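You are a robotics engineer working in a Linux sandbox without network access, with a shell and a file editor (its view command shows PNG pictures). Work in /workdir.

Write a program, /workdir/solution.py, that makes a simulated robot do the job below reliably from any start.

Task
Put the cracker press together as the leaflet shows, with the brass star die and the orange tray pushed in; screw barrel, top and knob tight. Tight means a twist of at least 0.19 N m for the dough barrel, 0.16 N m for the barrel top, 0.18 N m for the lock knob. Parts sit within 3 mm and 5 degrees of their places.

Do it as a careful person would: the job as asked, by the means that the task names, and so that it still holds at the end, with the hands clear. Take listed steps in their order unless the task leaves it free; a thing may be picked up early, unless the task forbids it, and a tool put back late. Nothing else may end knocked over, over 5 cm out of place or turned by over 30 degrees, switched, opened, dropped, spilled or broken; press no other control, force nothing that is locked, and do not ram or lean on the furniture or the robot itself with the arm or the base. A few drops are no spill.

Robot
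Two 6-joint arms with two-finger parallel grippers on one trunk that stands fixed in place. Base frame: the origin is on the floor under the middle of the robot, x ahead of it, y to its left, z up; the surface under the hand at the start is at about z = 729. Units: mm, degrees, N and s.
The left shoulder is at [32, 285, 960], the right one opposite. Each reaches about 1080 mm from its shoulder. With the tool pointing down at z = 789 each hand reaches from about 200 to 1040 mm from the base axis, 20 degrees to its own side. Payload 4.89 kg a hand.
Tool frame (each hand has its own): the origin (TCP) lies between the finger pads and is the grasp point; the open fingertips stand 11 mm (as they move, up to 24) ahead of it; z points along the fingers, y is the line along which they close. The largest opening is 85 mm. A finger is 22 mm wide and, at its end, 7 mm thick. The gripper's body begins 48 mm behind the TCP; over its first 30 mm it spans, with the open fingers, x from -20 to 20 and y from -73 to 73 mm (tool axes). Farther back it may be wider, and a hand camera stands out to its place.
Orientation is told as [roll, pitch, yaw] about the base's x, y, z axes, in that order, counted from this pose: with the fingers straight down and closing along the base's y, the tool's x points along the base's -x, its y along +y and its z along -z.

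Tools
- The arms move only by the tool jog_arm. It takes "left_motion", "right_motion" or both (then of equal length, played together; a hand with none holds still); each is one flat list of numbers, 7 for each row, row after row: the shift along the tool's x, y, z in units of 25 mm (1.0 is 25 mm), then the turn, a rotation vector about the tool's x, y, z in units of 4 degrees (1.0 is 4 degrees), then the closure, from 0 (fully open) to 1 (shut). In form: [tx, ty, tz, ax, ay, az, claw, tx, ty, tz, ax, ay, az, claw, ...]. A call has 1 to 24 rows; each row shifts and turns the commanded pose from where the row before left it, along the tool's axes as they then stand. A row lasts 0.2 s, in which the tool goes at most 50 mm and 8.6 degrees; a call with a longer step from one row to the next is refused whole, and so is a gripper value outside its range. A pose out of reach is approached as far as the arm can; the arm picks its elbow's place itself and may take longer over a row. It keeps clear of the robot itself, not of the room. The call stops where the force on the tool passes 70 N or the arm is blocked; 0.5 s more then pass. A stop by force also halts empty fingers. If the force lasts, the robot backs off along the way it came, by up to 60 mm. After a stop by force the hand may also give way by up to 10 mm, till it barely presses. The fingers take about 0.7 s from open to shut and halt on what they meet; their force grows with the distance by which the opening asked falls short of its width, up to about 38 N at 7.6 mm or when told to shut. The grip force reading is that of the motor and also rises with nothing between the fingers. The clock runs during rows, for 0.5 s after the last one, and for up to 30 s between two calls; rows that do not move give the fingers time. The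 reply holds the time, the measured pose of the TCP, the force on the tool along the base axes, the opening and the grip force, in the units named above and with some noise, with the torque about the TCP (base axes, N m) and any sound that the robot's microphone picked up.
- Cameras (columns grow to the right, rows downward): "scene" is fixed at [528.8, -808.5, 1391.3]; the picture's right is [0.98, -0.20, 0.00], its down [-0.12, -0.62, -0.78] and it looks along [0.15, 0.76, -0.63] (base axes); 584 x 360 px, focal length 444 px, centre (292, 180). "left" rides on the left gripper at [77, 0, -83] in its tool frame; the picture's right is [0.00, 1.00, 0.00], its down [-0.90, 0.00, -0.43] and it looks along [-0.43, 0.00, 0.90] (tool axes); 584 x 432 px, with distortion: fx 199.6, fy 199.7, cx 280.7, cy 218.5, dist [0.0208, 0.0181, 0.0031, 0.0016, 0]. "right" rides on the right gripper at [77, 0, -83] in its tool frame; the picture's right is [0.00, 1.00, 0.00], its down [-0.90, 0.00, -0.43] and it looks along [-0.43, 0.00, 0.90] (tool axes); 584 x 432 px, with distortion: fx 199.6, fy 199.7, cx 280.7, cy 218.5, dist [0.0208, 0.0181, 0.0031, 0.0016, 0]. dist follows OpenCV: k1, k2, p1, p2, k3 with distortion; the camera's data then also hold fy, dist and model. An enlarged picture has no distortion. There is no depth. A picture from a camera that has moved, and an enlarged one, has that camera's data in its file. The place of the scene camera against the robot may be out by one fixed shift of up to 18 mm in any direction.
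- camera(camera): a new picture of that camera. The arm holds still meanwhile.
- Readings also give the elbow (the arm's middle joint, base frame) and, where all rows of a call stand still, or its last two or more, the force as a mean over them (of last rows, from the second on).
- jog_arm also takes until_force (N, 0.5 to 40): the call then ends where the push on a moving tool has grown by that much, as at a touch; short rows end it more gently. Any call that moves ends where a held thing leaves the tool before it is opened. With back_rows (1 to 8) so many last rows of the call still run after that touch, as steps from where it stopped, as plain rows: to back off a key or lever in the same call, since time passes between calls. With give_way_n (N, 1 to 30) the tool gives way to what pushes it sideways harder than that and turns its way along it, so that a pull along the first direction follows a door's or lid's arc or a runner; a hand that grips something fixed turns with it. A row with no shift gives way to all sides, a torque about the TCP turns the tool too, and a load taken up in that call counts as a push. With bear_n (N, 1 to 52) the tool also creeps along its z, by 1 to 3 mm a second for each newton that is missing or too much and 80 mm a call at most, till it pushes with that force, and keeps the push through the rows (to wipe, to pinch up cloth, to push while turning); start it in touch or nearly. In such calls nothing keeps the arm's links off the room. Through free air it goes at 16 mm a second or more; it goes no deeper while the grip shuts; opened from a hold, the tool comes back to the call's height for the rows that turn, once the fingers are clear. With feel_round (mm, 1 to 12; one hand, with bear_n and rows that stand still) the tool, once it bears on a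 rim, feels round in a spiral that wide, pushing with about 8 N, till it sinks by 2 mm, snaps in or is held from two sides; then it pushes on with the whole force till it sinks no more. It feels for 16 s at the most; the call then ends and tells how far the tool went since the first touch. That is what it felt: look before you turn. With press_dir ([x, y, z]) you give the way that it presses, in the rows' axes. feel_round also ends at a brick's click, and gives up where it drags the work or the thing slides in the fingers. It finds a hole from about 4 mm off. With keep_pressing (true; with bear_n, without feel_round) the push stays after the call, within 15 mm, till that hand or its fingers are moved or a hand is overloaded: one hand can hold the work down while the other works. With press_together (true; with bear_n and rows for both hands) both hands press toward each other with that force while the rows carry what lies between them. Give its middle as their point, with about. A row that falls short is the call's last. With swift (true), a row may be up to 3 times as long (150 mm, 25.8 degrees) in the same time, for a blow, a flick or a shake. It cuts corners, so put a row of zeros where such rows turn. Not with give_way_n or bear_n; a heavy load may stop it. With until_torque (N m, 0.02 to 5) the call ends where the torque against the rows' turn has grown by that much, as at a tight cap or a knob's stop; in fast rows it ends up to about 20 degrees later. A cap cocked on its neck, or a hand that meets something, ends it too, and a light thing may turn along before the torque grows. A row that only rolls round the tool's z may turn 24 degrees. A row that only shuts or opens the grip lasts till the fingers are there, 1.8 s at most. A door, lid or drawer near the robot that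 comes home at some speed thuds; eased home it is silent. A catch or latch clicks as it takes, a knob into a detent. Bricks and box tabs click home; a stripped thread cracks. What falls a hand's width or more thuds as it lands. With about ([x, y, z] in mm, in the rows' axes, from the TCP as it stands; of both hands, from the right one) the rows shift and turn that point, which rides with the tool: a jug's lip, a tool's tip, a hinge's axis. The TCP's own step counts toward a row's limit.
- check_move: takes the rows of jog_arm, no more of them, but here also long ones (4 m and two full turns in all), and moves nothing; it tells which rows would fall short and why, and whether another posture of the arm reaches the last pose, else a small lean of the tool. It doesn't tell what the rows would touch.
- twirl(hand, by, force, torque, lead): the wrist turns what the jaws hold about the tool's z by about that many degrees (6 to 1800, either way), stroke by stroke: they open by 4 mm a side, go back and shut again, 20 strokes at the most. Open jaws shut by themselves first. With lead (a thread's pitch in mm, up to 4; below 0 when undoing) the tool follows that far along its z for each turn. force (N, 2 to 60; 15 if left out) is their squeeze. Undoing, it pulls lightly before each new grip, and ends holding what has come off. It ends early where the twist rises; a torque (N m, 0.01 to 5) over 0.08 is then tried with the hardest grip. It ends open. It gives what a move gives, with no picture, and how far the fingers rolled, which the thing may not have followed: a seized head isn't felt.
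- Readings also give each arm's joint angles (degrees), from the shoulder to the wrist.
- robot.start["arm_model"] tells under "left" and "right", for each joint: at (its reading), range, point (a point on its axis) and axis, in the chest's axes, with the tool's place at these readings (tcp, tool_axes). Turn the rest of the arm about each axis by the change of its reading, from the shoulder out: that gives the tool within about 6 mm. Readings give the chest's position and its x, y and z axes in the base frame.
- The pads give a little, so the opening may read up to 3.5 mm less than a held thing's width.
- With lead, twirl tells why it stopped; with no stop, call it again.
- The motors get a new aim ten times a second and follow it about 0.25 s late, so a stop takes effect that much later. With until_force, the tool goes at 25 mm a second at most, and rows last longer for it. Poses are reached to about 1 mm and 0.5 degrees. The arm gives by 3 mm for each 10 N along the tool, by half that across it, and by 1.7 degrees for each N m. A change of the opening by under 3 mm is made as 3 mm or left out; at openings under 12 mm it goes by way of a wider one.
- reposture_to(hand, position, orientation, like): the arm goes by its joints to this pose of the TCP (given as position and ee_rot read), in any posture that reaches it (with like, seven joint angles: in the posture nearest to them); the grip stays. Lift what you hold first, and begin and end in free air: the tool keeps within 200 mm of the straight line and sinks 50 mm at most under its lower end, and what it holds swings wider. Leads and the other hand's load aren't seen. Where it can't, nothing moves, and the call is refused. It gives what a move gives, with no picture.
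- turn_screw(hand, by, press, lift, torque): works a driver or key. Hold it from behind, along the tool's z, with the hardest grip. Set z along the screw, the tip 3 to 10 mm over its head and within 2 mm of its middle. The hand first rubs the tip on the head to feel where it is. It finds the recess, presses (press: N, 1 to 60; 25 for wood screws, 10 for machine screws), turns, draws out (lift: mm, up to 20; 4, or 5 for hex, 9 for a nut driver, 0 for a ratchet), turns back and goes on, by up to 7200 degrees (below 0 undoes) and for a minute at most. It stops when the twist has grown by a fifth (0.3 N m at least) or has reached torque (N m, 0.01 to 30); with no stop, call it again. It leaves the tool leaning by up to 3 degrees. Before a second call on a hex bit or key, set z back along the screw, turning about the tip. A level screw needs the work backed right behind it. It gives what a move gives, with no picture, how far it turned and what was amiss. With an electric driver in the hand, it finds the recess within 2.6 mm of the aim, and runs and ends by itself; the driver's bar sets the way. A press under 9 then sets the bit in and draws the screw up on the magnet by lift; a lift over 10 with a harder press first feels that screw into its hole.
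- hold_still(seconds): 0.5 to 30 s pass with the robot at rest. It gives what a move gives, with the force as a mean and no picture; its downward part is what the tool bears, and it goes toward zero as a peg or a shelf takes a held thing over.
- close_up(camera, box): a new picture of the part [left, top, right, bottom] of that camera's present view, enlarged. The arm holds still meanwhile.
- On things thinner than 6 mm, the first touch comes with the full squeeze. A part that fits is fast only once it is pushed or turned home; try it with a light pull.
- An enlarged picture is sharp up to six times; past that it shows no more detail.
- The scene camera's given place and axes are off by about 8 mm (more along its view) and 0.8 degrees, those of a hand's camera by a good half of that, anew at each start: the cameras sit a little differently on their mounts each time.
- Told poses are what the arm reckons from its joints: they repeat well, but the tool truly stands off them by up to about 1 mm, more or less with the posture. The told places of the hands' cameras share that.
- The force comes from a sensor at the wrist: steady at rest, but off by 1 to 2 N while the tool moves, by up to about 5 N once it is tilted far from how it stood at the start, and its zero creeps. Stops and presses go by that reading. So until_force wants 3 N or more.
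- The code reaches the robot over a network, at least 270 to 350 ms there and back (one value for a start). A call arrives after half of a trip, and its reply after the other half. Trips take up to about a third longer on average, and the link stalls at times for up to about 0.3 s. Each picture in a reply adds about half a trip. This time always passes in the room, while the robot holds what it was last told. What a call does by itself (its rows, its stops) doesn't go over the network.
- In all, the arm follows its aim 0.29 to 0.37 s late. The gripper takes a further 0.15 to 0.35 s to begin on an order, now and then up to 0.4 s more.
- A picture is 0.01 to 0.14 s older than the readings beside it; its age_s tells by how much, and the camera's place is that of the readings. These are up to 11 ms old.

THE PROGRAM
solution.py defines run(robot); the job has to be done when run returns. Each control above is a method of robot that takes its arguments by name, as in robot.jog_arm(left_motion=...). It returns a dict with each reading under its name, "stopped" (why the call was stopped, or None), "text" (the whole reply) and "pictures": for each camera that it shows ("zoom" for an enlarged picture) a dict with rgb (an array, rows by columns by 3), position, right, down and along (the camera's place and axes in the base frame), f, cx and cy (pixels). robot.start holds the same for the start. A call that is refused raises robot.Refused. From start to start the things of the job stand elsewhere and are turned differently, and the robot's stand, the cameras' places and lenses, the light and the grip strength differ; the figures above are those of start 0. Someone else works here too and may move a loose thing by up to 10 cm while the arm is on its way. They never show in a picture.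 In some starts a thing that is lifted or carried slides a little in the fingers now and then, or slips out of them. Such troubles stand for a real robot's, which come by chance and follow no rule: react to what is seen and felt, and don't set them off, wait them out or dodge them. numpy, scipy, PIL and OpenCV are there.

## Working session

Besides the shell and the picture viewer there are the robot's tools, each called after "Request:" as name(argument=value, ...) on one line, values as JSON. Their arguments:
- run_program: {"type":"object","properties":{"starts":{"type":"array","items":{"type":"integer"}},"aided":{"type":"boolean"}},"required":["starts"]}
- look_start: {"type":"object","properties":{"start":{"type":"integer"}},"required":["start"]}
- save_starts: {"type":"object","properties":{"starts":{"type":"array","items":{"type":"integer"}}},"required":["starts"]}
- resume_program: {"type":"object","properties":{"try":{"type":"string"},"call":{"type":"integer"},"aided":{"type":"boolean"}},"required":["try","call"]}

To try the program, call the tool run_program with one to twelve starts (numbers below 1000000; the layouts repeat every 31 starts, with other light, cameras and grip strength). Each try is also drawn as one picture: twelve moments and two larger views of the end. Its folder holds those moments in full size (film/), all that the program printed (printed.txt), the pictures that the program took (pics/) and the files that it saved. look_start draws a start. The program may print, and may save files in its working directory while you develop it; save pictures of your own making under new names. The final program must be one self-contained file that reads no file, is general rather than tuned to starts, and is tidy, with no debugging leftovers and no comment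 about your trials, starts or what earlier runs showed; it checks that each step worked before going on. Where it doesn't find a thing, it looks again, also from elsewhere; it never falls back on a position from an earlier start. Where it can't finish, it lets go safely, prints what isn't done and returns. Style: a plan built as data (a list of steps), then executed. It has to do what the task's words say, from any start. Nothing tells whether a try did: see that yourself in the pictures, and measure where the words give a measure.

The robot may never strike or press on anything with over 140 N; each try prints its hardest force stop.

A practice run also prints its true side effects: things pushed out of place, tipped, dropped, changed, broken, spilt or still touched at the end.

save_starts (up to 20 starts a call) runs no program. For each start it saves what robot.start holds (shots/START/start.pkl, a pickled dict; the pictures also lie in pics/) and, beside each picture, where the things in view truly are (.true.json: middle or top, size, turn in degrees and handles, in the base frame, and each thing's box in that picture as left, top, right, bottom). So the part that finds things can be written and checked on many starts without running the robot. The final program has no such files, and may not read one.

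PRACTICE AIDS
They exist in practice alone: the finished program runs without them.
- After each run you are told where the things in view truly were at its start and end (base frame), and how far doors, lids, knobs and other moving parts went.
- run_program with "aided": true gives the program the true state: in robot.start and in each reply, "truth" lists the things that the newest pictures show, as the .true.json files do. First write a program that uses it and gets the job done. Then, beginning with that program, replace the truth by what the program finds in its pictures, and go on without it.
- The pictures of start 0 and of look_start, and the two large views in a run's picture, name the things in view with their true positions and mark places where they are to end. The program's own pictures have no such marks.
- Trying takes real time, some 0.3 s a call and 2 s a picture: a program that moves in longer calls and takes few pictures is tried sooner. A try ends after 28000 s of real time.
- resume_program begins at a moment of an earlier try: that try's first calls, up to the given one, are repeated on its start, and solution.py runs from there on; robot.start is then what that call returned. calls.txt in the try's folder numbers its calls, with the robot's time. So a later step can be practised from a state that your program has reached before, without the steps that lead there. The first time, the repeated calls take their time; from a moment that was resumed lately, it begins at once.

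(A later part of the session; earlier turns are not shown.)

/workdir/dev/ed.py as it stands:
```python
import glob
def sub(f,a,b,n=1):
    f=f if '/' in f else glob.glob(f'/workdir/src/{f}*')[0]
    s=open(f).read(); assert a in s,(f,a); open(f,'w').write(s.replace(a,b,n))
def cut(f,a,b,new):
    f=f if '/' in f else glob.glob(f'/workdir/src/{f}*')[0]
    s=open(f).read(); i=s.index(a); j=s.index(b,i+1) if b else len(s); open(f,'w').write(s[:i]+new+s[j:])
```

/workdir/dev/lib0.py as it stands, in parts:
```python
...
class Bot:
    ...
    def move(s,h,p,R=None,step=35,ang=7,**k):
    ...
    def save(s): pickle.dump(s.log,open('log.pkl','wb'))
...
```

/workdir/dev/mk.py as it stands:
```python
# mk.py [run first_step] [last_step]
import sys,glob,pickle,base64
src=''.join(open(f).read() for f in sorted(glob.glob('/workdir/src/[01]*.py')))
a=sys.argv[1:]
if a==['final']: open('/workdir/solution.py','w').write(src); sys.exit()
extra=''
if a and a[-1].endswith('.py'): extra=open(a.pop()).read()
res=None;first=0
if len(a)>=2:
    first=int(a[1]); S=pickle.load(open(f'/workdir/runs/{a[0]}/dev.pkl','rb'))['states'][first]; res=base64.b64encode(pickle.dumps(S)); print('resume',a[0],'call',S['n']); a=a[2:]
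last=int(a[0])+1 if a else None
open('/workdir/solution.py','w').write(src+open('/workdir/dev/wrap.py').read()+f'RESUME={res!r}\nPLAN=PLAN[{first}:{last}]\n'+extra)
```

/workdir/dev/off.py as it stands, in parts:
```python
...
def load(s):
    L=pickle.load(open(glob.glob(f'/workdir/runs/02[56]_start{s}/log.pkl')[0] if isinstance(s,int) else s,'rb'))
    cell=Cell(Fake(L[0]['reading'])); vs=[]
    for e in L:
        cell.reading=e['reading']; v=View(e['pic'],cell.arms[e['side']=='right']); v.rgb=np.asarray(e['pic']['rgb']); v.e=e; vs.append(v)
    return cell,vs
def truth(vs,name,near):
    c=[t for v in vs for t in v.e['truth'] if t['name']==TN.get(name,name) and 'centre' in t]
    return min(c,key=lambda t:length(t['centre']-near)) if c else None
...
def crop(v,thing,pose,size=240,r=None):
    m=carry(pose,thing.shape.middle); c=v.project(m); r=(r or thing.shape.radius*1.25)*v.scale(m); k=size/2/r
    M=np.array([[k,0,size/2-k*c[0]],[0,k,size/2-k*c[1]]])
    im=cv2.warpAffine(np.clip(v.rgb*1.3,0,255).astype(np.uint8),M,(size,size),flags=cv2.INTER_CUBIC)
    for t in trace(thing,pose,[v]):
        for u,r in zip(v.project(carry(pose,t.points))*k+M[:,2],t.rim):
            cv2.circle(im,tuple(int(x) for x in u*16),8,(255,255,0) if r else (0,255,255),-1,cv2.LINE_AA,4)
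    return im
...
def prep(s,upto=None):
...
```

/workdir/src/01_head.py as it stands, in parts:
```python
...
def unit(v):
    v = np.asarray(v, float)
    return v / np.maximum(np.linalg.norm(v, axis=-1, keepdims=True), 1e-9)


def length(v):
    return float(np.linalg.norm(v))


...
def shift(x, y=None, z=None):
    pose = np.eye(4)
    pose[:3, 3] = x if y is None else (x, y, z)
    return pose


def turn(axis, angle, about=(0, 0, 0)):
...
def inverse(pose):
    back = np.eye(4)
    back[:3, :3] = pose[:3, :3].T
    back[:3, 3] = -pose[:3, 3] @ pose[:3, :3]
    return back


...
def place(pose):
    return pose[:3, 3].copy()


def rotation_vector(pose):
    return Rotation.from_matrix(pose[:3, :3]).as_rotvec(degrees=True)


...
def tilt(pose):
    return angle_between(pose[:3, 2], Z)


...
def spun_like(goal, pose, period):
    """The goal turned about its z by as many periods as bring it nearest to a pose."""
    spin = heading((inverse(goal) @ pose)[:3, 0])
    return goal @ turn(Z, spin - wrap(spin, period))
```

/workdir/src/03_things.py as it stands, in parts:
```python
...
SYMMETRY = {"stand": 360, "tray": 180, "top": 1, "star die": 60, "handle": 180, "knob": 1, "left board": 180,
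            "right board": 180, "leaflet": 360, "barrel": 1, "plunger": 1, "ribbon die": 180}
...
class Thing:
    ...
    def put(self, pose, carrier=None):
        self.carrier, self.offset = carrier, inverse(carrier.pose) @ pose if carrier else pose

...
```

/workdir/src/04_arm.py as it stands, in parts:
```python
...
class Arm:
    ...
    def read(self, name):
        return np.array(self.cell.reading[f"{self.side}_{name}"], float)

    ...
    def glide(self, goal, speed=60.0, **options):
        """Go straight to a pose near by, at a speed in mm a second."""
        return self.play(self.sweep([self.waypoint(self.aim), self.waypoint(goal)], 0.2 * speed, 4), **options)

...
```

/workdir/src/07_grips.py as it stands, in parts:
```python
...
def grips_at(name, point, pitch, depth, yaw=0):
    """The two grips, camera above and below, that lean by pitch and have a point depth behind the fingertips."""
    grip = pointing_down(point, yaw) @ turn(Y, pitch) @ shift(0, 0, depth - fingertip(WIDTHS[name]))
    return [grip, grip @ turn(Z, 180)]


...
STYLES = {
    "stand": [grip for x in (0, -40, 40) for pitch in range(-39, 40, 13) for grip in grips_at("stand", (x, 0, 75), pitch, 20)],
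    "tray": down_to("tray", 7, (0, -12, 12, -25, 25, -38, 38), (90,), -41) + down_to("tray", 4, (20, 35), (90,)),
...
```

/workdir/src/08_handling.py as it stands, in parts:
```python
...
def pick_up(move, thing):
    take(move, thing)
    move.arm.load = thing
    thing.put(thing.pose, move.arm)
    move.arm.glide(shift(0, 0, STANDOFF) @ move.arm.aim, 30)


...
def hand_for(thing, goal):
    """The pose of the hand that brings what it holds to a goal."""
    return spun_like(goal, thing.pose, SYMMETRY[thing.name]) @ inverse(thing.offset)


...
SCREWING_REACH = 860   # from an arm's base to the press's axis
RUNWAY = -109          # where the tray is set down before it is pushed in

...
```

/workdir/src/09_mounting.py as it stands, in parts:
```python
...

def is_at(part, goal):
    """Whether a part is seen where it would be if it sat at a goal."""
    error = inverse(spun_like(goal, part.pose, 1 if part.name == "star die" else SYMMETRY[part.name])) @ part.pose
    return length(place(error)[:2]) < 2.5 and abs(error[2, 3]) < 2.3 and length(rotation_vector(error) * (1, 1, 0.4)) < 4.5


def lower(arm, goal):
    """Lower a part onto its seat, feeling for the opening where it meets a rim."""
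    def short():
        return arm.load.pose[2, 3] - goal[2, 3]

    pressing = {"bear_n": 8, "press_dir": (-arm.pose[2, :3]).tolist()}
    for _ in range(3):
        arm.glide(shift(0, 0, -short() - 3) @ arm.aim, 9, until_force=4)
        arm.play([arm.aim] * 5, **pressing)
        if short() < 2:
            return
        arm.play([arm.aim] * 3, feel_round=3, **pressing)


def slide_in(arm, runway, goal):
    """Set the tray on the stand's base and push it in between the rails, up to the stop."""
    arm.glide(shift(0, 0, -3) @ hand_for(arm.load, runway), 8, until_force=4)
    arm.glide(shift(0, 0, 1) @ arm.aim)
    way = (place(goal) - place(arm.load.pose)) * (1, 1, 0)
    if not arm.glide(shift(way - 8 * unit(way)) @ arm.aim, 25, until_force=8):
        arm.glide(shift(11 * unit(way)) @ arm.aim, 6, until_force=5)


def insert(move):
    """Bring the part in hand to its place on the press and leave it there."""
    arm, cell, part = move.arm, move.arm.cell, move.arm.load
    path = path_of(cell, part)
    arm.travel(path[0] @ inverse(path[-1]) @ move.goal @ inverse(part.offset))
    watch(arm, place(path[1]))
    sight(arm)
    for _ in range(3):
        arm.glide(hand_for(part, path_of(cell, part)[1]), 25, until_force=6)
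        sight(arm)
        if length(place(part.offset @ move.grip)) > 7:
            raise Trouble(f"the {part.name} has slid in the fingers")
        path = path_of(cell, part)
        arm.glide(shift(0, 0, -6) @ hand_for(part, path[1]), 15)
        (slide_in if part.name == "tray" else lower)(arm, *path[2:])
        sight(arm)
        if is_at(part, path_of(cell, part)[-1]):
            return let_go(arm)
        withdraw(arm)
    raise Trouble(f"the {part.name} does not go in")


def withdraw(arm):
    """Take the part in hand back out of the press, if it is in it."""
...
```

```bash
cd /workdir && python - <<'E'
import sys; sys.path.insert(0,'dev')
from ed import *
sub('08','RUNWAY = -109 ','RUNWAY = -134 ')
cut('09','def slide_in','def insert','''def slide_in(arm, runway, goal):
    """Set the tray's nose on the stand's base, feel for the gap between the rails and push it in up to the stop."""
    arm.glide(shift(0, 0, -2) @ hand_for(arm.load, runway), 8, until_force=3)
    start, way = shift(0, 0, 1) @ arm.aim, unit(place(goal) - place(runway))
    for aside in 0, 1.5, -1.5, 3, -3:
        arm.glide(shift(aside * np.cross(Z, way)) @ start, 15)
        if not arm.glide(shift(18 * way) @ arm.aim, 6, until_force=4):
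            rest = (place(goal) - place(arm.load.pose)) @ way
            if not arm.glide(shift((rest - 8) * way) @ arm.aim, 25, until_force=8):
                arm.glide(shift(13 * way) @ arm.aim, 6, until_force=5)
            return


''')
cut('09','def is_at','def lower','''def is_at(part, goal):
    """Whether a part is seen where it would be if it sat at a goal; of the tray, the bridge lets less be seen."""
    error = inverse(spun_like(goal, part.pose, 1 if part.name == "star die" else SYMMETRY[part.name])) @ part.pose
    aside, above = (4.5, 3) if part.name == "tray" else (2.5, 2.3)
    return (length(place(error)[:2]) < aside and abs(error[2, 3]) < above
            and length(rotation_vector(error) * (1, 1, 0.4)) < 4.5)


''')
sub('08','''    thing.put(thing.pose, move.arm)
''','''    thing.put(thing.pose, move.arm)
    withdraw(move.arm)
''')
sub('07','''    "stand": [grip for x in (0, -40, 40) for pitch in range(-39, 40, 13) for grip in grips_at("stand", (x, 0, 75), pitch, 20)],''',
'''    "stand": [turn(X, cant, 75 * Z) @ grip for x, pitch, cant in itertools.product((0, -40, 40), range(-45, 46, 15), (0, -12, 12))
              for grip in grips_at("stand", (x, 0, 75), pitch, 20)],''')
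E
(for g in "0 1 2 3" "4 5 6 7" "8 9 10 11" "12 13 14 15"; do python dev/p1.py $g 2>&1 | cut -c1-330 & done; wait); nproc; W=130 bash dev/lg 029_start3 1 | head -8
```

```text
8 (0s) d=[807, 1007] | tray l0/7 | star die l12/7 | barrel r45/21 | plunger l45/35>t0 l0/6 | top l15/5 | handle l0/6 | knob l0/6 1s
9 (0s) d=[836, 786] | tray l0/7 | star die l0/6 | barrel r60/28 | plunger l15/6 | top r0/6 | handle r0/5 | knob r0/5 1s
10 slide [-100.   30.] 0 c5 | (0s) d=[823, 884] | tray l12/7 | star die l0/6 | barrel r60/25 | plunger l30/12 | top r15/8 | handle l15/7 | knob l15/7 1s
11 (0s) d=[853, 975] | tray l0/7 | star die l12/7 | barrel r45/23 | plunger l105/178>t97 l45/31>t0 l15/6 | top l15/8 | handle l15/9 | knob r45/14 2s
4 slide [-40.   0.] 0 c2 | (0s) d=[825, 913] | tray l0/6 | star die l0/6 | barrel r45/20 | plunger l15/6 | top l15/8 | handle l15/7 | knob r30/12 1s
5 slide [-55.   0.] -15 c2 | (1s) d=[860, 750] | tray r38/28 | star die r0/6 | barrel r45/21 | plunger l15/9 | top r0/6 | handle r0/6 | knob r0/5 2s
6 (0s) d=[917, 835] | tray l12/9 | star die r12/7 | barrel r60/25 | plunger l30/12 | top r15/6 | handle r15/10 | knob r15/7 1s
7 slide [-140.   45.] 0 c4 | (1s) d=[831, 818] | tray l12/7 | star die l12/9 | barrel r120/49>t94 r45/23 | plunger l30/12 | top r15/8 | handle r15/8 | knob r15/7 2s
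12 (0s) d=[824, 1024] | tray l0/12 | star die l0/6 | barrel r105/43>t94 l45/23 | plunger l15/6 | top l30/10 | handle l15/8 | knob l30/10 2s
13 (0s) d=[857, 920] | tray l0/7 | star die l12/7 | barrel r120/56>t94 r45/23 | plunger l120/184>t97 l45/31>t0 l15/6 | top r30/13 | handle l15/8 | knob r30/13 3s
14 slide [-75.  -1.] 15 c2 | (2s) d=[760, 721] | tray l0/7 | star die l0/6 | barrel r60/26 | plunger l0/4 | top r0/6 | handle r0/6 | knob l0/5 3s
15 (0s) d=[916, 818] | tray l12/7 | star die r0/6 | barrel r60/25 | plunger l30/12 | top r15/6 | handle r15/11 | knob r15/7 0s
0 slide [-65.   0.] -15 c2 | (1s) d=[914, 807] | tray l12/16 | star die l12/10 | barrel r60/27 | plunger r15/6 | top r0/7 | handle r0/7 | knob r15/7 2s
1 slide [-180.   65.] -15 c3 | (4s) d=[707, 874] | tray l0/9 | star die l12/9 | barrel r75/37 | plunger l0/4 | top l15/8 | handle l0/5 | knob r15/8 5s
2 slide [-180.   -0.] 0 c3 | (1s) d=[785, 727] | tray l0/17>t0 r0/13 | star die l0/6 | barrel r60/24 | plunger l105/177>t97 l45/30>t0 r0/4 | top r0/6 | handle r0/6 | knob FAIL 3s
3 (0s) d=[854, 904] | tray l12/13>t0 r12/8 | star die l12/7 | barrel r45/21 | plunger l15/6 | top l15/7 | handle r30/13 | knob r15/12 0s
2
== 1 slide the tray in 50 cpu 20
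 #25 study stand q 0.87 [827.3 33. 46.3] tilt 0.0 yaw -8.8 err [-0.7 -0. 0.8] tilt 0 yaw -9.0
 #27 study tray q 0.76 [851.1 341.8 18.3] tilt 0.7 yaw 155.5 err [-0.9 -0.2 1.7] tilt 0 yaw 155.0
 #29 take tray q 0.80 [852.9 344. 19.] tilt 0.7 yaw 155.5 err [0.9 2. 2.4] tilt 0 yaw 155.0
 #30 take tray q 0.81 [852.6 343.3 19.2] tilt 0.0 yaw 155.5 err [0.6 1.3 2.7] tilt 0 yaw 155.0
63 152s l reach_for.glide 13 [870. 381.8 33.] [0.2 -12.1 -114.7] F [0.4 -0.7 -0.1] Tz 0.0 w 85.2 5 
64 154s l clasp.grip 1 [870. 381.8 33.4] [-0.4 -12.2 -114.6] F [-0.5 -0.7 1.] Tz 0.0 w 76.0 34.5 
65 157s l pick_up.glide 12 [869.7 381.8 81.9] [-0.3 -12.1 -114.6] F [0.7 -0.1 -0.9] Tz -0.01 w 76.0 
```

```bash
cd /workdir && cat > tmp/t.py <<'E'
import sys; sys.argv=['','2']
exec(open('/workdir/dev/p1.py').read())
cell,sv,cv=prep(95)
for n,t in cell.things.items(): print(n,t.middle-(0,0,cell.table),round(tilt(t.pose)))
print(takes.min(2),leaves.min(2)); print(truth(sv,'knob',cell.things['knob'].middle))
E
python tmp/t.py | cut -c1-250
```

```text
2 slide [-180.   -0.] 0 c3 | (1s) d=[785, 727] | tray l0/17>t0 r0/13 | star die l0/6 | barrel r60/24 | plunger l105/177>t97 l45/30>t0 r0/4 | top r0/6 | handle r0/6 | knob FAIL 2s
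stand [887.63 -53.07  46.5 ] 0
tray [836.58 277.03  16.57] 1
top [ 628.77 -323.16   18.95] 3
star die [847.04 140.57  15.11] 3
handle [ 692.55 -184.34   17.03] 1
knob [ 891.9  -236.87   12.54] 140
left board [778.93 212.16   3.16] 0
right board [ 733.85 -265.24    3.53] 0
leaflet [1081.69  -22.99  133.49] 60
barrel [ 760.8  -300.12   34.66] 94
plunger [1005.15  198.28   35.32] 74
ribbon die [706.94 282.01  15.46] 2
[[ inf  inf  inf  inf  inf  inf  inf  inf  inf  inf]
 [ inf  inf  inf  inf  inf  inf  inf  inf 3.51 8.17]] [[ 2.03  2.03  2.98  2.98  6.01  6.01 11.05 11.05   inf   inf]
 [ 2.    2.    2.98  2.98  6.01  6.01 11.04 11.04   inf   inf]]
{'name': 'lock knob', 'centre': [893.0, -237.0, 733.0], 'size': [28.0, 28.0, 17.0], 'yaw': 113.0, 'tilt': 41, 'foot_top_z': [713.0, 752.0]}
```

```bash
cd /workdir && python dev/mk.py
```

```text
(no output)
```

Request:
run_program(starts=[7,3,14,2], aided=true)

```text
start 7: the program ran to its end; ended at 571 s after 215 calls; force stops 0; side effects: none; picture: runs/030_start7/film.png
truly, at the start (base frame, mm): press stand middle [889.0, -59.0, 779.0], turned -90.0 degrees; catch tray middle [905.0, 258.0, 750.0], turned -47.0 degrees; star die middle [719.0, 89.0, 744.0], turned -30.0 degrees; plunger middle [976.0, 147.0, 806.0], turned -48.0 degrees; plunger handle middle [905.0, -215.0, 749.0], turned -146.0 degrees; dough barrel middle [733.0, -148.0, 759.0], turned 85.0 degrees; barrel top middle [931.0, -331.0, 752.0], turned 80.0 degrees; lock knob middle [712.0, -296.0, 749.0], turned -50.0 degrees; ribbon die middle [769.0, 215.0, 747.0], turned -59.0 degrees; press parts board middle [864.0, 180.0, 737.0], turned -84.0 degrees; press parts board middle [837.0, -294.0, 737.0], turned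 -95.0 degrees
truly, at the end (base frame, mm): press stand middle [799.0, -53.0, 779.0], turned -90.0 degrees; catch tray middle [799.0, -54.0, 754.0], turned -90.0 degrees; star die middle [820.0, -53.0, 827.0], turned 150.0 degrees; plunger middle [976.0, 147.0, 806.0], turned -48.0 degrees; plunger handle middle [910.0, -220.0, 749.0], turned -134.0 degrees; dough barrel middle [830.0, -169.0, 758.0], turned 113.0 degrees; barrel top middle [931.0, -331.0, 752.0], turned 80.0 degrees; lock knob middle [712.0, -296.0, 749.0], turned -50.0 degrees; press parts board middle [838.0, -294.0, 737.0], turned -95.0 degrees; brown mailer left inner wall middle [816.0, -591.0, 734.0], turned to 0.0 degrees (shut 90.0, open 0.0); brown mailer left wall top middle [816.0, -620.0, 734.0], turned to 0.0 degrees (shut 90.0, open 0.0); brown mailer left outer wall middle [815.0, -650.0, 734.0], turned to 0.0 degrees (shut 90.0, open 0.0); brown mailer left back ear middle [902.0, -655.0, 734.0], turned to 0.0 degrees (shut 90.0, open 0.0); press leaflet middle [1155.0, -86.0, 865.0], turned -91.0 degrees; brown mailer left front ear middle [728.0, -652.0, 734.0], turned to -0.0 degrees (shut 90.0, open 0.0); brown mailer left lid wing middle [991.0, -672.0, 734.0], turned to 0.0 degrees (shut 90.0, open 0.0)
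truly, parts that move: brown mailer left inner wall turns from 90 (shut) to 0 (open) degrees: 0 at the start, 0 to 0 on the way, 0 at the end; brown mailer left wall top turns from 90 (shut) to 0 (open) degrees: 0 at the start, 0 to 0 on the way, 0 at the end; brown mailer left outer wall turns from 90 (shut) to 0 (open) degrees: 0 at the start, 0 to 0 on the way, 0 at the end; brown mailer left front ear turns from 90 (shut) to 0 (open) degrees: -0 at the start, -0 to -0 on the way, -0 at the end; brown mailer left back ear turns from 90 (shut) to 0 (open) degrees: 0 at the start, 0 to 0 on the way, 0 at the end; brown mailer left lid wing turns from 90 (shut) to 0 (open) degrees: 0 at the start, 0 to 0 on the way, 0 at the end; brown mailer front wall turns from 90 (shut) to 0 (open) degrees: 0 at the start, 0 to 0 on the way, 0 at the end
set the barrel on the ring: the barrel slipped out of the fingers
set the barrel on the ring: there is no way to grip the barrel
set the barrel on the ring: there is no way to grip the barrel
ABORT

start 3: the program ran to its end; ended at 846 s after 357 calls; force stops 0; side effects: none; picture: runs/030_start3/film.png
truly, at the start (base frame, mm): press stand middle [828.0, 33.0, 786.0], turned -9.0 degrees; catch tray middle [852.0, 342.0, 757.0], turned 155.0 degrees; star die middle [736.0, 241.0, 754.0], turned -99.0 degrees; plunger middle [822.0, 193.0, 813.0], turned 101.0 degrees; plunger handle middle [605.0, -295.0, 756.0], turned 60.0 degrees; dough barrel middle [876.0, -252.0, 769.0], turned -118.0 degrees; barrel top middle [612.0, -168.0, 759.0], turned -108.0 degrees; lock knob middle [791.0, -304.0, 756.0], turned -9.0 degrees; press parts board middle [726.0, -237.0, 744.0], turned -87.0 degrees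; ribbon die middle [676.0, 313.0, 754.0], turned -68.0 degrees; brown mailer left inner wall middle [695.0, -507.0, 741.0], turned to 0.0 degrees (shut 90.0, open 0.0); brown mailer left wall top middle [696.0, -536.0, 741.0], turned to 0.0 degrees (shut 90.0, open 0.0); press parts board middle [764.0, 264.0, 744.0], turned -93.0 degrees; brown mailer left outer wall middle [696.0, -566.0, 741.0], turned to 0.0 degrees (shut 90.0, open 0.0); brown mailer left front ear middle [609.0, -570.0, 741.0], turned to -0.0 degrees (shut 90.0, open 0.0); brown mailer left back ear middle [782.0, -569.0, 741.0], turned to 0.0 degrees (shut 90.0, open 0.0)
truly, at the end (base frame, mm): press stand middle [827.0, 26.0, 786.0], turned -5.0 degrees; catch tray middle [827.0, 26.0, 761.0], turned -5.0 degrees; star die middle [828.0, 45.0, 834.0], turned -6.0 degrees; plunger middle [797.0, 95.0, 805.0], turned 98.0 degrees; plunger handle middle [605.0, -295.0, 756.0], turned 60.0 degrees; dough barrel middle [829.0, 46.0, 871.0], turned -164.0 degrees; barrel top middle [612.0, -168.0, 759.0], turned -108.0 degrees; lock knob middle [791.0, -304.0, 756.0], turned -9.0 degrees; press parts board middle [726.0, -237.0, 744.0], turned -87.0 degrees; press leaflet middle [1080.0, -37.0, 873.0], turned -96.0 degrees; brown mailer left inner wall middle [695.0, -507.0, 741.0], turned to 0.0 degrees (shut 90.0, open 0.0); brown mailer left lid wing middle [872.0, -584.0, 741.0], turned to 0.0 degrees (shut 90.0, open 0.0); brown mailer left back ear middle [782.0, -569.0, 741.0], turned to 0.0 degrees (shut 90.0, open 0.0); brown mailer left wall top middle [696.0, -536.0, 741.0], turned to 0.0 degrees (shut 90.0, open 0.0); brown mailer left outer wall middle [696.0, -566.0, 741.0],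 turned to 0.0 degrees (shut 90.0, open 0.0); ribbon die middle [676.0, 313.0, 754.0], turned -68.0 degrees
truly, parts that move: brown mailer left inner wall turns from 90 (shut) to 0 (open) degrees: 0 at the start, 0 to 0 on the way, 0 at the end; brown mailer left wall top turns from 90 (shut) to 0 (open) degrees: 0 at the start, 0 to 0 on the way, 0 at the end; brown mailer left outer wall turns from 90 (shut) to 0 (open) degrees: 0 at the start, 0 to 0 on the way, 0 at the end; brown mailer left front ear turns from 90 (shut) to 0 (open) degrees: -0 at the start, -0 to -0 on the way, -0 at the end; brown mailer left back ear turns from 90 (shut) to 0 (open) degrees: 0 at the start, 0 to 0 on the way, 0 at the end; brown mailer left lid wing turns from 90 (shut) to 0 (open) degrees: 0 at the start, 0 to 0 on the way, 0 at the end; brown mailer lid turns from 90 (shut) to 0 (open) degrees: -0 at the start, -0 to -0 on the way, -0 at the end; brown mailer front wall turns from 90 (shut) to 0 (open) degrees: 0 at the start, 0 to 0 on the way, 0 at the end
slide the tray in: the stand is no longer where it was
put the plunger in the barrel: the plunger is not to be found
put the plunger in the barrel: the plunger is not to be found
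ABORT

start 14: the program ran to its end; ended at 965 s after 360 calls; force stops 0; side effects: press piston is still touched; picture: runs/030_start14/film.png
truly, at the start (base frame, mm): press stand middle [749.0, -15.0, 782.0], turned 165.0 degrees; catch tray middle [912.0, 297.0, 753.0], turned -103.0 degrees; star die middle [750.0, 109.0, 750.0], turned 4.0 degrees; plunger middle [809.0, 168.0, 809.0], turned -87.0 degrees; plunger handle middle [623.0, -249.0, 752.0], turned -110.0 degrees; dough barrel middle [847.0, -308.0, 765.0], turned 99.0 degrees; barrel top middle [758.0, -322.0, 755.0], turned 132.0 degrees; lock knob middle [604.0, -156.0, 752.0], turned -140.0 degrees; brown mailer left inner wall middle [659.0, -537.0, 737.0], turned to 0.0 degrees (shut 90.0, open 0.0); brown mailer left wall top middle [656.0, -566.0, 737.0], turned to 0.0 degrees (shut 90.0, open 0.0); press parts board middle [720.0, -222.0, 740.0], turned -92.0 degrees; ribbon die middle [736.0, 244.0, 750.0], turned -62.0 degrees; brown mailer left outer wall middle [652.0, -596.0, 737.0], turned to 0.0 degrees (shut 90.0, open 0.0); brown mailer left front ear middle [566.0, -590.0, 737.0], turned to -0.0 degrees (shut 90.0, open 0.0); brown mailer left back ear middle [738.0, -608.0, 737.0], turned to 0.0 degrees (shut 90.0, open 0.0); press parts board middle [829.0, 204.0, 740.0], turned -87.0 degrees
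truly, at the end (base frame, mm): press stand middle [673.0, -1.0, 782.0], turned 180.0 degrees; catch tray middle [674.0, -2.0, 757.0], turned -180.0 degrees; star die middle [673.0, -22.0, 830.0], turned -60.0 degrees; plunger middle [672.0, -23.0, 903.0], turned 106.0 degrees; plunger handle middle [623.0, -249.0, 752.0], turned -110.0 degrees; dough barrel middle [673.0, -21.0, 867.0], turned -25.0 degrees; barrel top middle [758.0, -322.0, 755.0], turned 132.0 degrees; lock knob middle [604.0, -156.0, 752.0], turned -140.0 degrees; press parts board middle [720.0, -222.0, 740.0], turned -92.0 degrees; ribbon die middle [736.0, 244.0, 750.0], turned -62.0 degrees; press parts board middle [829.0, 204.0, 740.0], turned -87.0 degrees; press leaflet middle [1093.0, -114.0, 868.0], turned -92.0 degrees
truly, parts that move: brown mailer left inner wall turns from 90 (shut) to 0 (open) degrees: 0 at the start, 0 to 0 on the way, 0 at the end; brown mailer left wall top turns from 90 (shut) to 0 (open) degrees: 0 at the start, 0 to 0 on the way, 0 at the end; brown mailer left outer wall turns from 90 (shut) to 0 (open) degrees: 0 at the start, 0 to 0 on the way, 0 at the end; brown mailer left front ear turns from 90 (shut) to 0 (open) degrees: -0 at the start, -0 to -0 on the way, -0 at the end; brown mailer left back ear turns from 90 (shut) to 0 (open) degrees: 0 at the start, 0 to 0 on the way, 0 at the end; brown mailer left lid wing turns from 90 (shut) to 0 (open) degrees: 0 at the start, 0 to 0 on the way, 0 at the end; brown mailer lid turns from 90 (shut) to 0 (open) degrees: -0 at the start, -0 to -0 on the way, -0 at the end
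slide the tray in: the stand is no longer where it was
put the plunger in the barrel: the plunger cannot be made out in the fingers
put the plunger in the barrel: the plunger cannot be made out in the fingers
ABORT

start 2: the program ran to its end; ended at 1226 s after 444 calls; force stops 0; side effects: press piston is still touched; picture: runs/030_start2/film.png
truly, at the start (base frame, mm): press stand middle [888.0, -53.0, 781.0], turned 89.0 degrees; catch tray middle [838.0, 278.0, 752.0], turned -44.0 degrees; star die middle [848.0, 141.0, 749.0], turned 36.0 degrees; plunger middle [1006.0, 199.0, 769.0], turned 149.0 degrees; plunger handle middle [694.0, -184.0, 751.0], turned 21.0 degrees; dough barrel middle [763.0, -300.0, 769.0], turned 173.0 degrees; barrel top middle [629.0, -322.0, 754.0], turned 54.0 degrees; lock knob middle [893.0, -237.0, 747.0], turned 113.0 degrees; brown mailer left inner wall middle [661.0, -547.0, 736.0], turned to 0.0 degrees (shut 90.0, open 0.0); brown mailer left wall top middle [657.0, -577.0, 736.0], turned to 0.0 degrees (shut 90.0, open 0.0); brown mailer left front ear middle [567.0, -599.0, 736.0], turned to -0.0 degrees (shut 90.0, open 0.0); brown mailer left outer wall middle [654.0, -606.0, 736.0], turned to 0.0 degrees (shut 90.0, open 0.0); press parts board middle [735.0, -265.0, 739.0], turned -103.0 degrees; brown mailer left back ear middle [740.0, -620.0, 736.0], turned to 0.0 degrees (shut 90.0, open 0.0); ribbon die middle [708.0, 282.0, 749.0], turned -83.0 degrees; press parts board middle [779.0, 211.0, 739.0], turned -108.0 degrees
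truly, at the end (base frame, mm): press stand middle [701.0, -61.0, 781.0], turned 73.0 degrees; catch tray middle [701.0, -61.0, 756.0], turned 73.0 degrees; star die middle [682.0, -56.0, 829.0], turned -47.0 degrees; plunger middle [682.0, -55.0, 989.0], turned -179.0 degrees; plunger handle middle [694.0, -184.0, 751.0], turned 21.0 degrees; dough barrel middle [682.0, -55.0, 866.0], turned 165.0 degrees; barrel top middle [629.0, -322.0, 754.0], turned 54.0 degrees; lock knob middle [893.0, -237.0, 747.0], turned 113.0 degrees; press parts board middle [735.0, -265.0, 739.0], turned -103.0 degrees; ribbon die middle [717.0, 275.0, 749.0], turned -83.0 degrees; press parts board middle [789.0, 204.0, 739.0], turned -108.0 degrees
truly, parts that move: brown mailer left inner wall turns from 90 (shut) to 0 (open) degrees: 0 at the start, 0 to 0 on the way, 0 at the end; brown mailer left wall top turns from 90 (shut) to 0 (open) degrees: 0 at the start, 0 to 0 on the way, 0 at the end; brown mailer left front ear turns from 90 (shut) to 0 (open) degrees: -0 at the start, -0 to -0 on the way, -0 at the end; brown mailer left outer wall turns from 90 (shut) to 0 (open) degrees: 0 at the start, 0 to 0 on the way, 0 at the end; brown mailer left back ear turns from 90 (shut) to 0 (open) degrees: 0 at the start, 0 to 0 on the way, 0 at the end; brown mailer left lid wing turns from 90 (shut) to 0 (open) degrees: 0 at the start, 0 to 0 on the way, 0 at the end; brown mailer back wall turns from 90 (shut) to 0 (open) degrees: -0 at the start, -0 to -0 on the way, -0 at the end
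lay the star die in the ring: the fingers did not close squarely on the star die
put the plunger in the barrel: the plunger has slid in the fingers
put the plunger in the barrel: the plunger does not go in
ABORT
```

```bash
cd /workdir; ls runs/030_start3/film | head -20; W=140 bash dev/lg 030_start3 5; cat tools/mont.py | head -20
```

```text
00_0s.png
01_28s.png
02_68s.png
03_98s.png
04_137s.png
05_185s.png
06_269s.png
07_333s.png
08_418s.png
09_525s.png
10_727s.png
11_846s.png
== 5 put the plunger in the barrel 256 cpu 28
 #85 study stand q 0.77 [826.4 25.8 46.1] tilt 0.0 yaw -5.2 err [-0.6 -0.2 0.3] tilt 0 yaw -5.0
 #87 study plunger q 0.05 [821.9 191.3 80.8] tilt 2.8 yaw 14.9 err [24.9 96.3 16.1] tilt 28 yaw 98.0
 #89 search plunger q 0.44 [796. 118.9 69.] tilt 4.2 yaw -24.9 err [-1. 23.9 4.3] tilt 28 yaw 98.0
 #90 study plunger q 0.41 [796.6 117.4 68.6] tilt 6.1 yaw -22.3 err [-0.4 22.4 3.8] tilt 28 yaw 98.0
 #92 search plunger q 0.36 [979.4 -142.4 2.5] tilt 99.6 yaw -5.1 err [182.4 -237.4 -62.3] tilt 28 yaw 98.0
 #93 study plunger q 0.26 [975.3 -144.3 5.3] tilt 94.6 yaw -6.3 err [178.3 -239.3 -59.4] tilt 28 yaw 98.0
!! the plunger is not to be found
 #95 study stand q 0.79 [826.8 25.5 46.] tilt 0.0 yaw -5.2 err [-0.2 -0.5 0.3] tilt 0 yaw -5.0
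 #97 study plunger q 0.27 [974.7 -142.9 6.] tilt 97.1 yaw -8.0 err [177.7 -237.9 -58.7] tilt 28 yaw 98.0
 #99 search plunger q 0.28 [971.8 -142.3 10.1] tilt 95.9 yaw -5.7 err [174.8 -237.3 -54.6] tilt 28 yaw 98.0
 #100 search plunger q 0.38 [994.4 -116.1 -11.9] tilt 104.7 yaw 176.2 err [197.4 -211.1 -76.7] tilt 28 yaw 98.0
 #101 study plunger q 0.25 [991.4 -118. -13.5] tilt 106.9 yaw -178.8 err [194.4 -213. -78.3] tilt 28 yaw 98.0
!! the plunger is not to be found
import sys
from PIL import Image, ImageDraw
def mont(files,out,cols=3,w=None):
    ims=[Image.open(f).convert('RGB') for f in files]
    if w: ims=[i.resize((w,int(i.height*w/i.width)),Image.LANCZOS) for i in ims]
    W=max(i.width for i in ims);H=max(i.height for i in ims)
    rows=(len(ims)+cols-1)//cols
    M=Image.new('RGB',(W*cols,H*rows))
    for k,i in enumerate(ims):
        M.paste(i,(W*(k%cols),H*(k//cols)))
        ImageDraw.Draw(M).text((W*(k%cols)+3,H*(k//cols)+3),'/'.join(files[k].split('/')[-3:]),fill=(255,255,0))
    M.save(out)
if __name__=='__main__':
    mont(sys.argv[4:],sys.argv[1],int(sys.argv[2]),int(sys.argv[3]) or None)
```

```bash
cd /workdir && S=330 C=4 python dev/see.py 030_start3 90 89; python - <<'E'
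from PIL import Image
a=Image.open('/workdir/tmp/a.png').crop((0,0,1320,330))
fs=['01_28s','02_68s','03_98s','04_137s']
M=Image.new('RGB',(1320,330+230)); M.paste(a,(0,0))
for k,f in enumerate(['03_98s','04_137s','05_185s','06_269s']):
    i=Image.open(f'/workdir/runs/030_start3/film/{f}.png').convert('RGB'); w,h=i.size
    M.paste(i.resize((330,int(330*h/w))),(330*k,330))
M.save('/workdir/tmp/a.png')
E
grep -h "plunger" runs/030_start3/log.txt | head -3 | cut -c1-150; W=130 bash dev/lg 030_start3 1 | grep -B8 -A3 '!!'
```

```text
   #23 search plunger q 0.76 [821.2 193.9  74.6] tilt 0.1 yaw 11.0 err [-0.8  0.9  1.9] true tilt 0 yaw 101.0
== 5 put the plunger in the barrel 256 cpu 28
   #87 study plunger q 0.05 [821.9 191.3  80.8] tilt 2.8 yaw 14.9 err [24.9 96.3 16.1] true tilt 28 yaw 98.0
 #32 study tray q 0.75 [725.4 -218.5 17.7] tilt 0.7 yaw -135.4 err [-0.6 0.5 1.] tilt 0 yaw -135.0
 #34 take tray q 0.84 [727.3 -219.6 18.8] tilt 0.7 yaw -135.4 err [1.3 -0.6 2.] tilt 0 yaw -135.0
 #35 take tray q 0.78 [726.6 -219.3 19.1] tilt 0.5 yaw -135.3 err [0.6 -0.3 2.3] tilt 0 yaw -135.0
83 214s r reach_for.glide 13 [756.3 -249.2 34.3] [-0.7 -11.8 134.8] F [-0.2 0.3 0.6] Tz 0.01 w 85.2 5 
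84 216s r clasp.grip 1 [756.3 -249.1 34.7] [-0.2 -11.6 134.7] F [0. 0.2 1.1] Tz 0.0 w 76.0 34.5 
85 219s r pick_up.glide 12 [756. -249.2 83.6] [-0.2 -11.6 134.7] F [0.1 -0.2 0.1] Tz -0.03 w 76.0 
86 224s r insert.travel 18 [804.2 -121.9 129.5] [0.1 -11.9 81.] F [-0.1 0.7 -0.3] Tz -0.02 w 76.0 
 #36 anchor_views stand q 0.24 [826.6 31.2 47.2] tilt 0.0 yaw -8.8 err [-0.4 5.2 1.4] tilt 0 yaw -5.0
!! the stand is no longer where it was
91 240s r set_down.travel 24 [702.9 -217.9 81.9] [0.5 -11.9 -0.1] F [-0.2 0.5 0.8] Tz -0.04 w 76.0 
 #37 measure_load tray q 0.76 [746. -218. 65.7] tilt 0.7 yaw 90.0 err [-1. 1. 1.9] tilt 1 yaw 90.0
93 244s r set_down.glide 11 [702. -216.9 43.4] [0. -11.6 0.] F [0.1 0.7 0.4] Tz -0.04 w 76.0 4 
```

View /workdir/tmp/a.png

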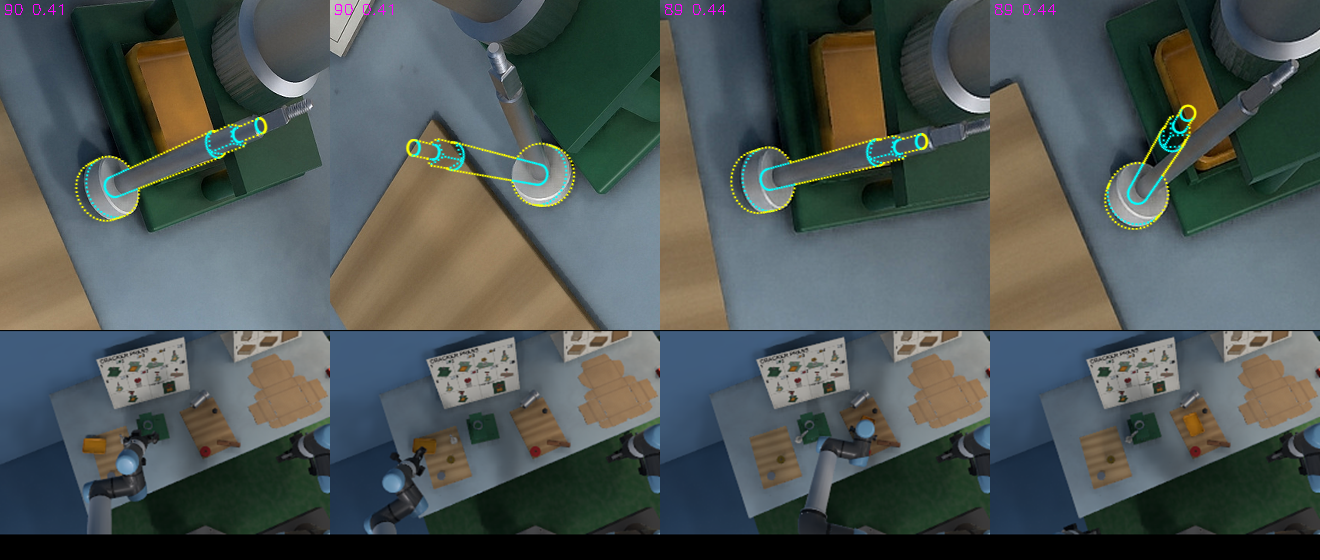

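```bash
cd /workdir && cat > dev/moves.py <<'E'
# when did things move (from the truth beside the views)
import pickle,sys,numpy as np
for r in sys.argv[1:]:
    D=pickle.load(open(f'/workdir/runs/{r}/dev.pkl','rb')); last={}; print(r,{k:v['n'] for k,v in D['states'].items()})
    for v in D['views']:
        held=[n for n,(o,c) in v['state']['things'].items() if c in('left','right')]
        for n,t in v['truth'].items():
            if 'mailer' in n: continue
            p=last.get(n); h=any(x.split()[-1] in n for x in held)
            if p and not h and not p[1] and np.linalg.norm(np.subtract(t['centre'],p[0]['centre']))>4: print(' ',n,p[0]['n'],'->',t['n'],p[0]['centre'],t['centre'],t.get('tilt'),t.get('yaw'))
            if not p or t['n']!=p[0]['n']: last[n]=(t,h)
E
python dev/moves.py 029_start3 030_start3 030_start14 030_start2 030_start7; sed -n '/^65 /,/^69 /p' runs/030_start3/log.txt | cut -c1-150
```

```text
029_start3 {0: 0, 1: 50}
030_start3 {0: 0, 1: 50, 2: 136, 3: 172, 4: 209, 5: 256}
  press stand 62 -> 70 [828.0, 33.0, 786.0] [827.0, 26.0, 786.0] 0 -5.0
  plunger 62 -> 70 [822.0, 193.0, 813.0] [797.0, 95.0, 805.0] 28 98.0
030_start14 {0: 0, 1: 50, 2: 145, 3: 182, 4: 216, 5: 267}
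  press stand 60 -> 69 [749.0, -15.0, 782.0] [681.0, -15.0, 782.0] 0 180.0
  press stand 71 -> 76 [681.0, -15.0, 782.0] [742.0, 0.0, 782.0] 0 -180.0
  press stand 97 -> 105 [742.0, 0.0, 782.0] [673.0, -1.0, 782.0] 0 180.0
030_start2 {0: 0, 1: 50, 2: 126, 3: 191, 4: 225, 5: 273}
  press stand 60 -> 69 [888.0, -53.0, 781.0] [701.0, -61.0, 781.0] 0 73.0
  star die 139 -> 146 [848.0, 141.0, 749.0] [875.0, 209.0, 749.0] 0 36.0
  ribbon die 304 -> 308 [708.0, 282.0, 749.0] [717.0, 275.0, 749.0] 0 -83.0
030_start7 {0: 0, 1: 50, 2: 124, 3: 161}
  press stand 70 -> 76 [889.0, -59.0, 779.0] [799.0, -53.0, 779.0] 0 -90.0
  plunger handle 172 -> 184 [905.0, -215.0, 749.0] [910.0, -220.0, 749.0] 0 -134.0
  dough barrel 172 -> 184 [763.0, -230.0, 767.0] [830.0, -169.0, 758.0] 94 113.0
65 162s l withdraw.glide 24 [851.4 269.5  34. ] [   0.   -11.9 -114.4] F [ 1.1 -0.4 -0.3] Tz -0.03 w 76.0  15 
66 164s l withdraw.glide 24 [846.6 235.2  34.5] [  -0.1  -11.7 -114.4] F [ 0.  -0.3  0.7] Tz 0.0 w 76.0  15 stopped in row 10 (left hand): TOUCH
67 168s l pick_up.glide 12 [846.6 236.   82.9] [  -0.1  -12.1 -114.4] F [ 0.  -0.1 -1.1] Tz 0.0 w 76.0  
68 173s l set_down.travel 24 [713.6  15.3 219.9] [ -0.3  -9.9 -70.2] F [ 0.   0.  -0.4] Tz 0.0 w 76.0  
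69 178s l set_down.travel 20 [ 695.  -187.4   81.6] [ -0.1 -12.2 -45.1] F [-1.  -0.3  0. ] Tz 0.04 w 76.0  
```

```bash
cd /workdir && W=135 bash dev/lg 030_start2 5 | grep -v 'anchor_views\|withdraw\| take '| head -64
```

```text
== 5 put the plunger in the barrel 273 cpu 31
 #90 study stand q 0.82 [700.9 -60.9 46.7] tilt 0.0 yaw 73.0 err [-0.1 0.1 -0.3] tilt 0 yaw 73.0
 #92 study plunger q 0.59 [1006.6 199.2 33.8] tilt 75.7 yaw 75.3 err [0.6 0.2 -1.2] tilt 75 yaw 149.0
288 748s l reach_for.glide 14 [990.1 205.3 45.6] [-5.8 -30.3 -16.] F [0.8 -0.4 1.5] Tz 0.01 w 36.0 5 
289 750s l clasp.grip 1 [990. 205.2 45.8] [-5.8 -30.3 -16.] F [1.5 -0.6 1.2] Tz 0.0 w 12.0 25.6 
290 753s l pick_up.glide 12 [989.6 204.5 96.1] [-5.8 -30.3 -16.] F [0.8 -0.4 -0.2] Tz -0.01 w 12.0 
291 759s l set_down.travel 24 [829.5 221.2 95.9] [4.4 -7.1 -102.4] F [0.7 0.4 -1.2] Tz 0.0 w 12.0 
292 762s l set_down.travel 11 [769. 227.4 87.6] [-0.1 -8.1 -134.9] F [0.7 0.1 -0.9] Tz 0.01 w 12.0 
 #96 measure_load plunger q 0.74 [760.3 218.7 69.6] tilt 97.1 yaw -45.0 err [-0.7 -0.3 -1.4] tilt 97 yaw -146.0
294 766s l set_down.glide 12 [769. 227.4 47.4] [-0.1 -8. -134.9] F [0.8 -0.3 -1.3] Tz 0.01 w 12.0 4 
295 769s l set_down.glide 20 [769. 227.1 36.8] [-0.1 -7.9 -134.8] F [-0.2 0.1 0.8] Tz 0.01 w 12.0 3.5  13 : TOUCH
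296 771s l let_go.grip 1 [769. 227.2 36.9] [0.4 -8.2 -134.9] F [0.3 0.3 0.2] Tz 0.0 w 35.6 
 #97 study plunger q 0.69 [761.5 219.5 18.5] tilt 97.5 yaw -45.3 err [0.5 -0.5 -1.5] tilt 97 yaw -171.0
305 790s l reach_for.glide 13 [754.2 215.6 33.8] [11.2 52.1 -126.5] F [0.4 -1.5 5.2] Tz 0.11 w 35.6 5 
306 792s l clasp.grip 1 [754.6 215.8 33.1] [11.1 52.2 -126.6] F [1.2 -0.2 4.8] Tz 0.12 w 12.0 21.9 
307 795s l pick_up.glide 12 [755.6 215.4 83.3] [11.1 52.1 -126.5] F [0.8 -0.7 0.9] Tz 0.13 w 12.0 
308 801s l set_down.travel 24 [737.8 62.3 289.8] [44.5 22.9 -83.2] F [0.4 -0.4 1.] Tz 0.07 w 12.0 
309 807s l set_down.travel 24 [706.1 -209.1 289.8] [19.3 -41.7 -22.8] F [0.9 -0.8 0.6] Tz 0.13 w 12.0 
310 811s l set_down.travel 14 [701.3 -261.1 128.2] [0.2 -45. 0.1] F [1. -0.8 0.6] Tz 0.1 w 12.0 
 #101 measure_load plunger q 0.80 [717.4 -261. 121.7] tilt 0.7 yaw 91.1 err [1.4 0. 0.7] tilt 0 yaw -173.0
312 814s l set_down.glide 11 [699.9 -261.4 89.4] [0.5 -45.4 -0.1] F [1. -0.8 0.9] Tz 0.07 w 12.0 4 
313 817s l set_down.glide 20 [699.4 -260.9 81.4] [0.2 -45.8 0.2] F [1.4 -0.5 3.] Tz 0.06 w 12.0 3.5  10 : TOUCH
314 819s l let_go.grip 1 [699.4 -260.9 81.4] [0.2 -45.8 0.2] F [1.3 -0.8 2.2] Tz 0.09 w 36.0 
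 #102 study plunger q 0.79 [715.3 -261.1 73.6] tilt 0.1 yaw 96.6 err [0.3 -0.1 -0.4] tilt 0 yaw -173.0
326 853s r reach_for.glide 14 [715.5 -259.8 114.3] [0. 0.3 96.4] F [1. 1.7 -0.4] Tz -0.02 w 36.0 5 
327 854s r clasp.grip 1 [715.5 -259.8 114.4] [0. 0.3 96.4] F [0.7 1.7 -0.1] Tz -0.02 w 12.0 22.0 
328 858s r pick_up.glide 12 [715.2 -259.9 164.3] [0. 0.3 96.4] F [1. 0.9 -2.1] Tz -0.01 w 12.0 
329 863s r insert.travel 19 [682.3 -54.7 324.5] [-0.3 0.3 73.] F [-0.2 0.9 -1.9] Tz -0.02 w 12.0 
 #107 measure_load plunger q 0.73 [682.2 -55.9 285.2] tilt 0.2 yaw 72.6 err [0.2 0.1 1.1] tilt 0 yaw 164.0
333 871s r insert.glide 9 [683. -54. 298.8] [-0.3 0.3 73.5] F [1.2 1.3 -1.1] Tz -0.01 w 12.0 6 
 #109 measure_load plunger q 0.72 [682.5 -55.4 260.1] tilt 0.3 yaw 72.8 err [-0.5 -0.4 1.1] tilt 0 yaw 164.0
336 875s r insert.glide 6 [682.9 -53.8 292.3] [0.1 0.6 73.5] F [1.4 1.2 -0.8] Tz -0.01 w 12.0 
337 880s r lower.glide 24 [683. -54. 251.4] [0.1 0.6 73.5] F [1. 0.4 -1.2] Tz -0.02 w 12.0 4 
338 886s r lower.glide 24 [682.8 -54. 207.8] [0.1 0.6 73.5] F [0.8 1. -0.7] Tz -0.02 w 12.0 4 
339 888s r lower.glide 6 [682.8 -54. 207.4] [0.1 0.5 73.5] F [0.7 0.8 0.7] Tz -0.02 w 12.0 4  4 : TOUCH
340 890s r insert.lower 5 [682.8 -54.1 207.3] [0. 0.5 73.5] F [-0.7 0.1 5.8] Tz -0.02 w 12.0 8 
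341 907s r insert.lower 3 [681.4 -55.8 205.7] [-0.3 0.5 74.1] F [1.8 2.4 4.8] Tz -0.01 w 11.6 3 8 the right tool went since the first t
342 909s r lower.glide 6 [681.4 -55.5 205.7] [-0.3 0.6 73.6] F [1.9 2.4 -0.2] Tz -0.02 w 11.6 4  4 : TOUCH
343 911s r insert.lower 5 [681.3 -55.3 205.6] [-0.4 0.5 73.6] F [1.2 2.3 7.2] Tz -0.03 w 11.6 8 
 #111 measure_load plunger q 0.53 [683.3 -57. 166.7] tilt 2.0 yaw 73.3 err [1.3 -1. -0.3] tilt 1 yaw 180.0
 #112 measure_load plunger q 0.55 [685.9 -58.3 165.3] tilt 5.3 yaw 75.6 err [3.9 -2.3 -1.7] tilt 1 yaw 180.0
347 920s r insert.glide 6 [679.5 -54.2 296.1] [4.5 -1.7 74.] F [1.2 2.1 -1.8] Tz 0.01 w 11.6 6 
 #114 measure_load plunger q 0.47 [681.2 -58.4 253.3] tilt 2.5 yaw 76.0 err [4.2 -6.4 -4.7] tilt 5 yaw -180.0
 #115 measure_load plunger q 0.46 [681. -58. 253.1] tilt 3.7 yaw 76.2 err [4. -6. -5.] tilt 5 yaw -180.0
350 923s r insert.glide 5 [682.3 -52.9 294.6] [7.1 -4.6 73.6] F [0.3 1.1 -2.1] Tz -0.01 w 11.6 
351 926s r lower.glide 24 [682.6 -53.1 285.1] [7.1 -4.7 73.7] F [0.7 1.1 -0.6] Tz 0.0 w 11.6 4  9 : TOUCH
352 928s r insert.lower 5 [682.5 -53.3 285.1] [7. -4.8 73.7] F [-0.4 0.2 7.2] Tz 0.01 w 11.6 8 
353 945s r insert.lower 3 [683. -54.1 283.2] [6.8 -4.6 74.7] F [0.4 0.8 6.3] Tz -0.02 w 11.6 3 8 the right tool went since the first to
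354 947s r lower.glide 24 [683.1 -54.3 283.2] [7. -4.5 74.3] F [0.8 1.3 0.] Tz 0.0 w 11.6 4  4 : TOUCH
355 949s r insert.lower 5 [683.2 -54.5 283.2] [7.1 -4.6 74.3] F [0.4 0.6 5.2] Tz 0.0 w 11.6 8 
356 966s r insert.lower 3 [683.3 -56. 281.2] [6.7 -4.7 74.9] F [5.1 1.1 7.4] Tz 0.0 w 11.6 3 8 the right tool went since the first touc
357 968s r lower.glide 24 [682.8 -56.4 281.1] [6.5 -4.9 74.9] F [1.7 1.5 -0.1] Tz -0.02 w 11.6 4  5 : TOUCH
358 970s r insert.lower 5 [682.2 -56.5 281.4] [6.7 -4.7 74.8] F [3.5 1.6 6.7] Tz -0.02 w 11.6 8 
359 987s r insert.lower 3 [684. -57. 279.1] [7.1 -4.7 76.1] F [2.2 0.5 7.3] Tz 0.01 w 11.6 3 8 the right tool went since the first touc
 #117 measure_load plunger q 0.41 [684.8 -59.9 239.8] tilt 3.1 yaw 78.0 err [3.8 -6.9 -7.2] tilt 11 yaw -177.0
 #118 measure_load plunger q 0.43 [684.6 -59.6 229.2] tilt 1.9 yaw 71.4 err [3.6 -6.6 -17.8] tilt 11 yaw -177.0
363 993s r insert.glide 5 [682.2 -51.2 305.9] [7. -2.8 77.5] F [0.8 0.8 -1.9] Tz -0.01 w 11.6 6 
 #120 measure_load plunger q 0.39 [682.9 -56.7 254.8] tilt 4.6 yaw 71.5 err [3.9 -7.7 -18.3] tilt 9 yaw -175.0
 #121 measure_load plunger q 0.40 [682.6 -56.4 254.8] tilt 4.8 yaw 64.9 err [3.6 -7.4 -18.2] tilt 9 yaw -175.0
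!! the plunger has slid in the fingers
368 1008s r set_down.travel 24 [715.7 -260.6 283.3] [7.6 -7.5 -2.4] F [0.8 0.5 -1.5] Tz -0.02 w 11.6 
369 1010s r set_down.travel 7 [716.1 -260.4 173.4] [7.6 -7.4 -2.4] F [0.6 0.5 -1.8] Tz -0.02 w 11.6 
 #122 measure_load plunger q 0.16 [714.4 -261. 121.7] tilt 1.7 yaw -15.0 err [-6.6 -5. -19.3] tilt 13 yaw 105.0
 #123 measure_load plunger q 0.22 [727.6 -259.9 123.] tilt 24.6 yaw -17.2 err [6.6 -3.9 -18.] tilt 13 yaw 105.0
```

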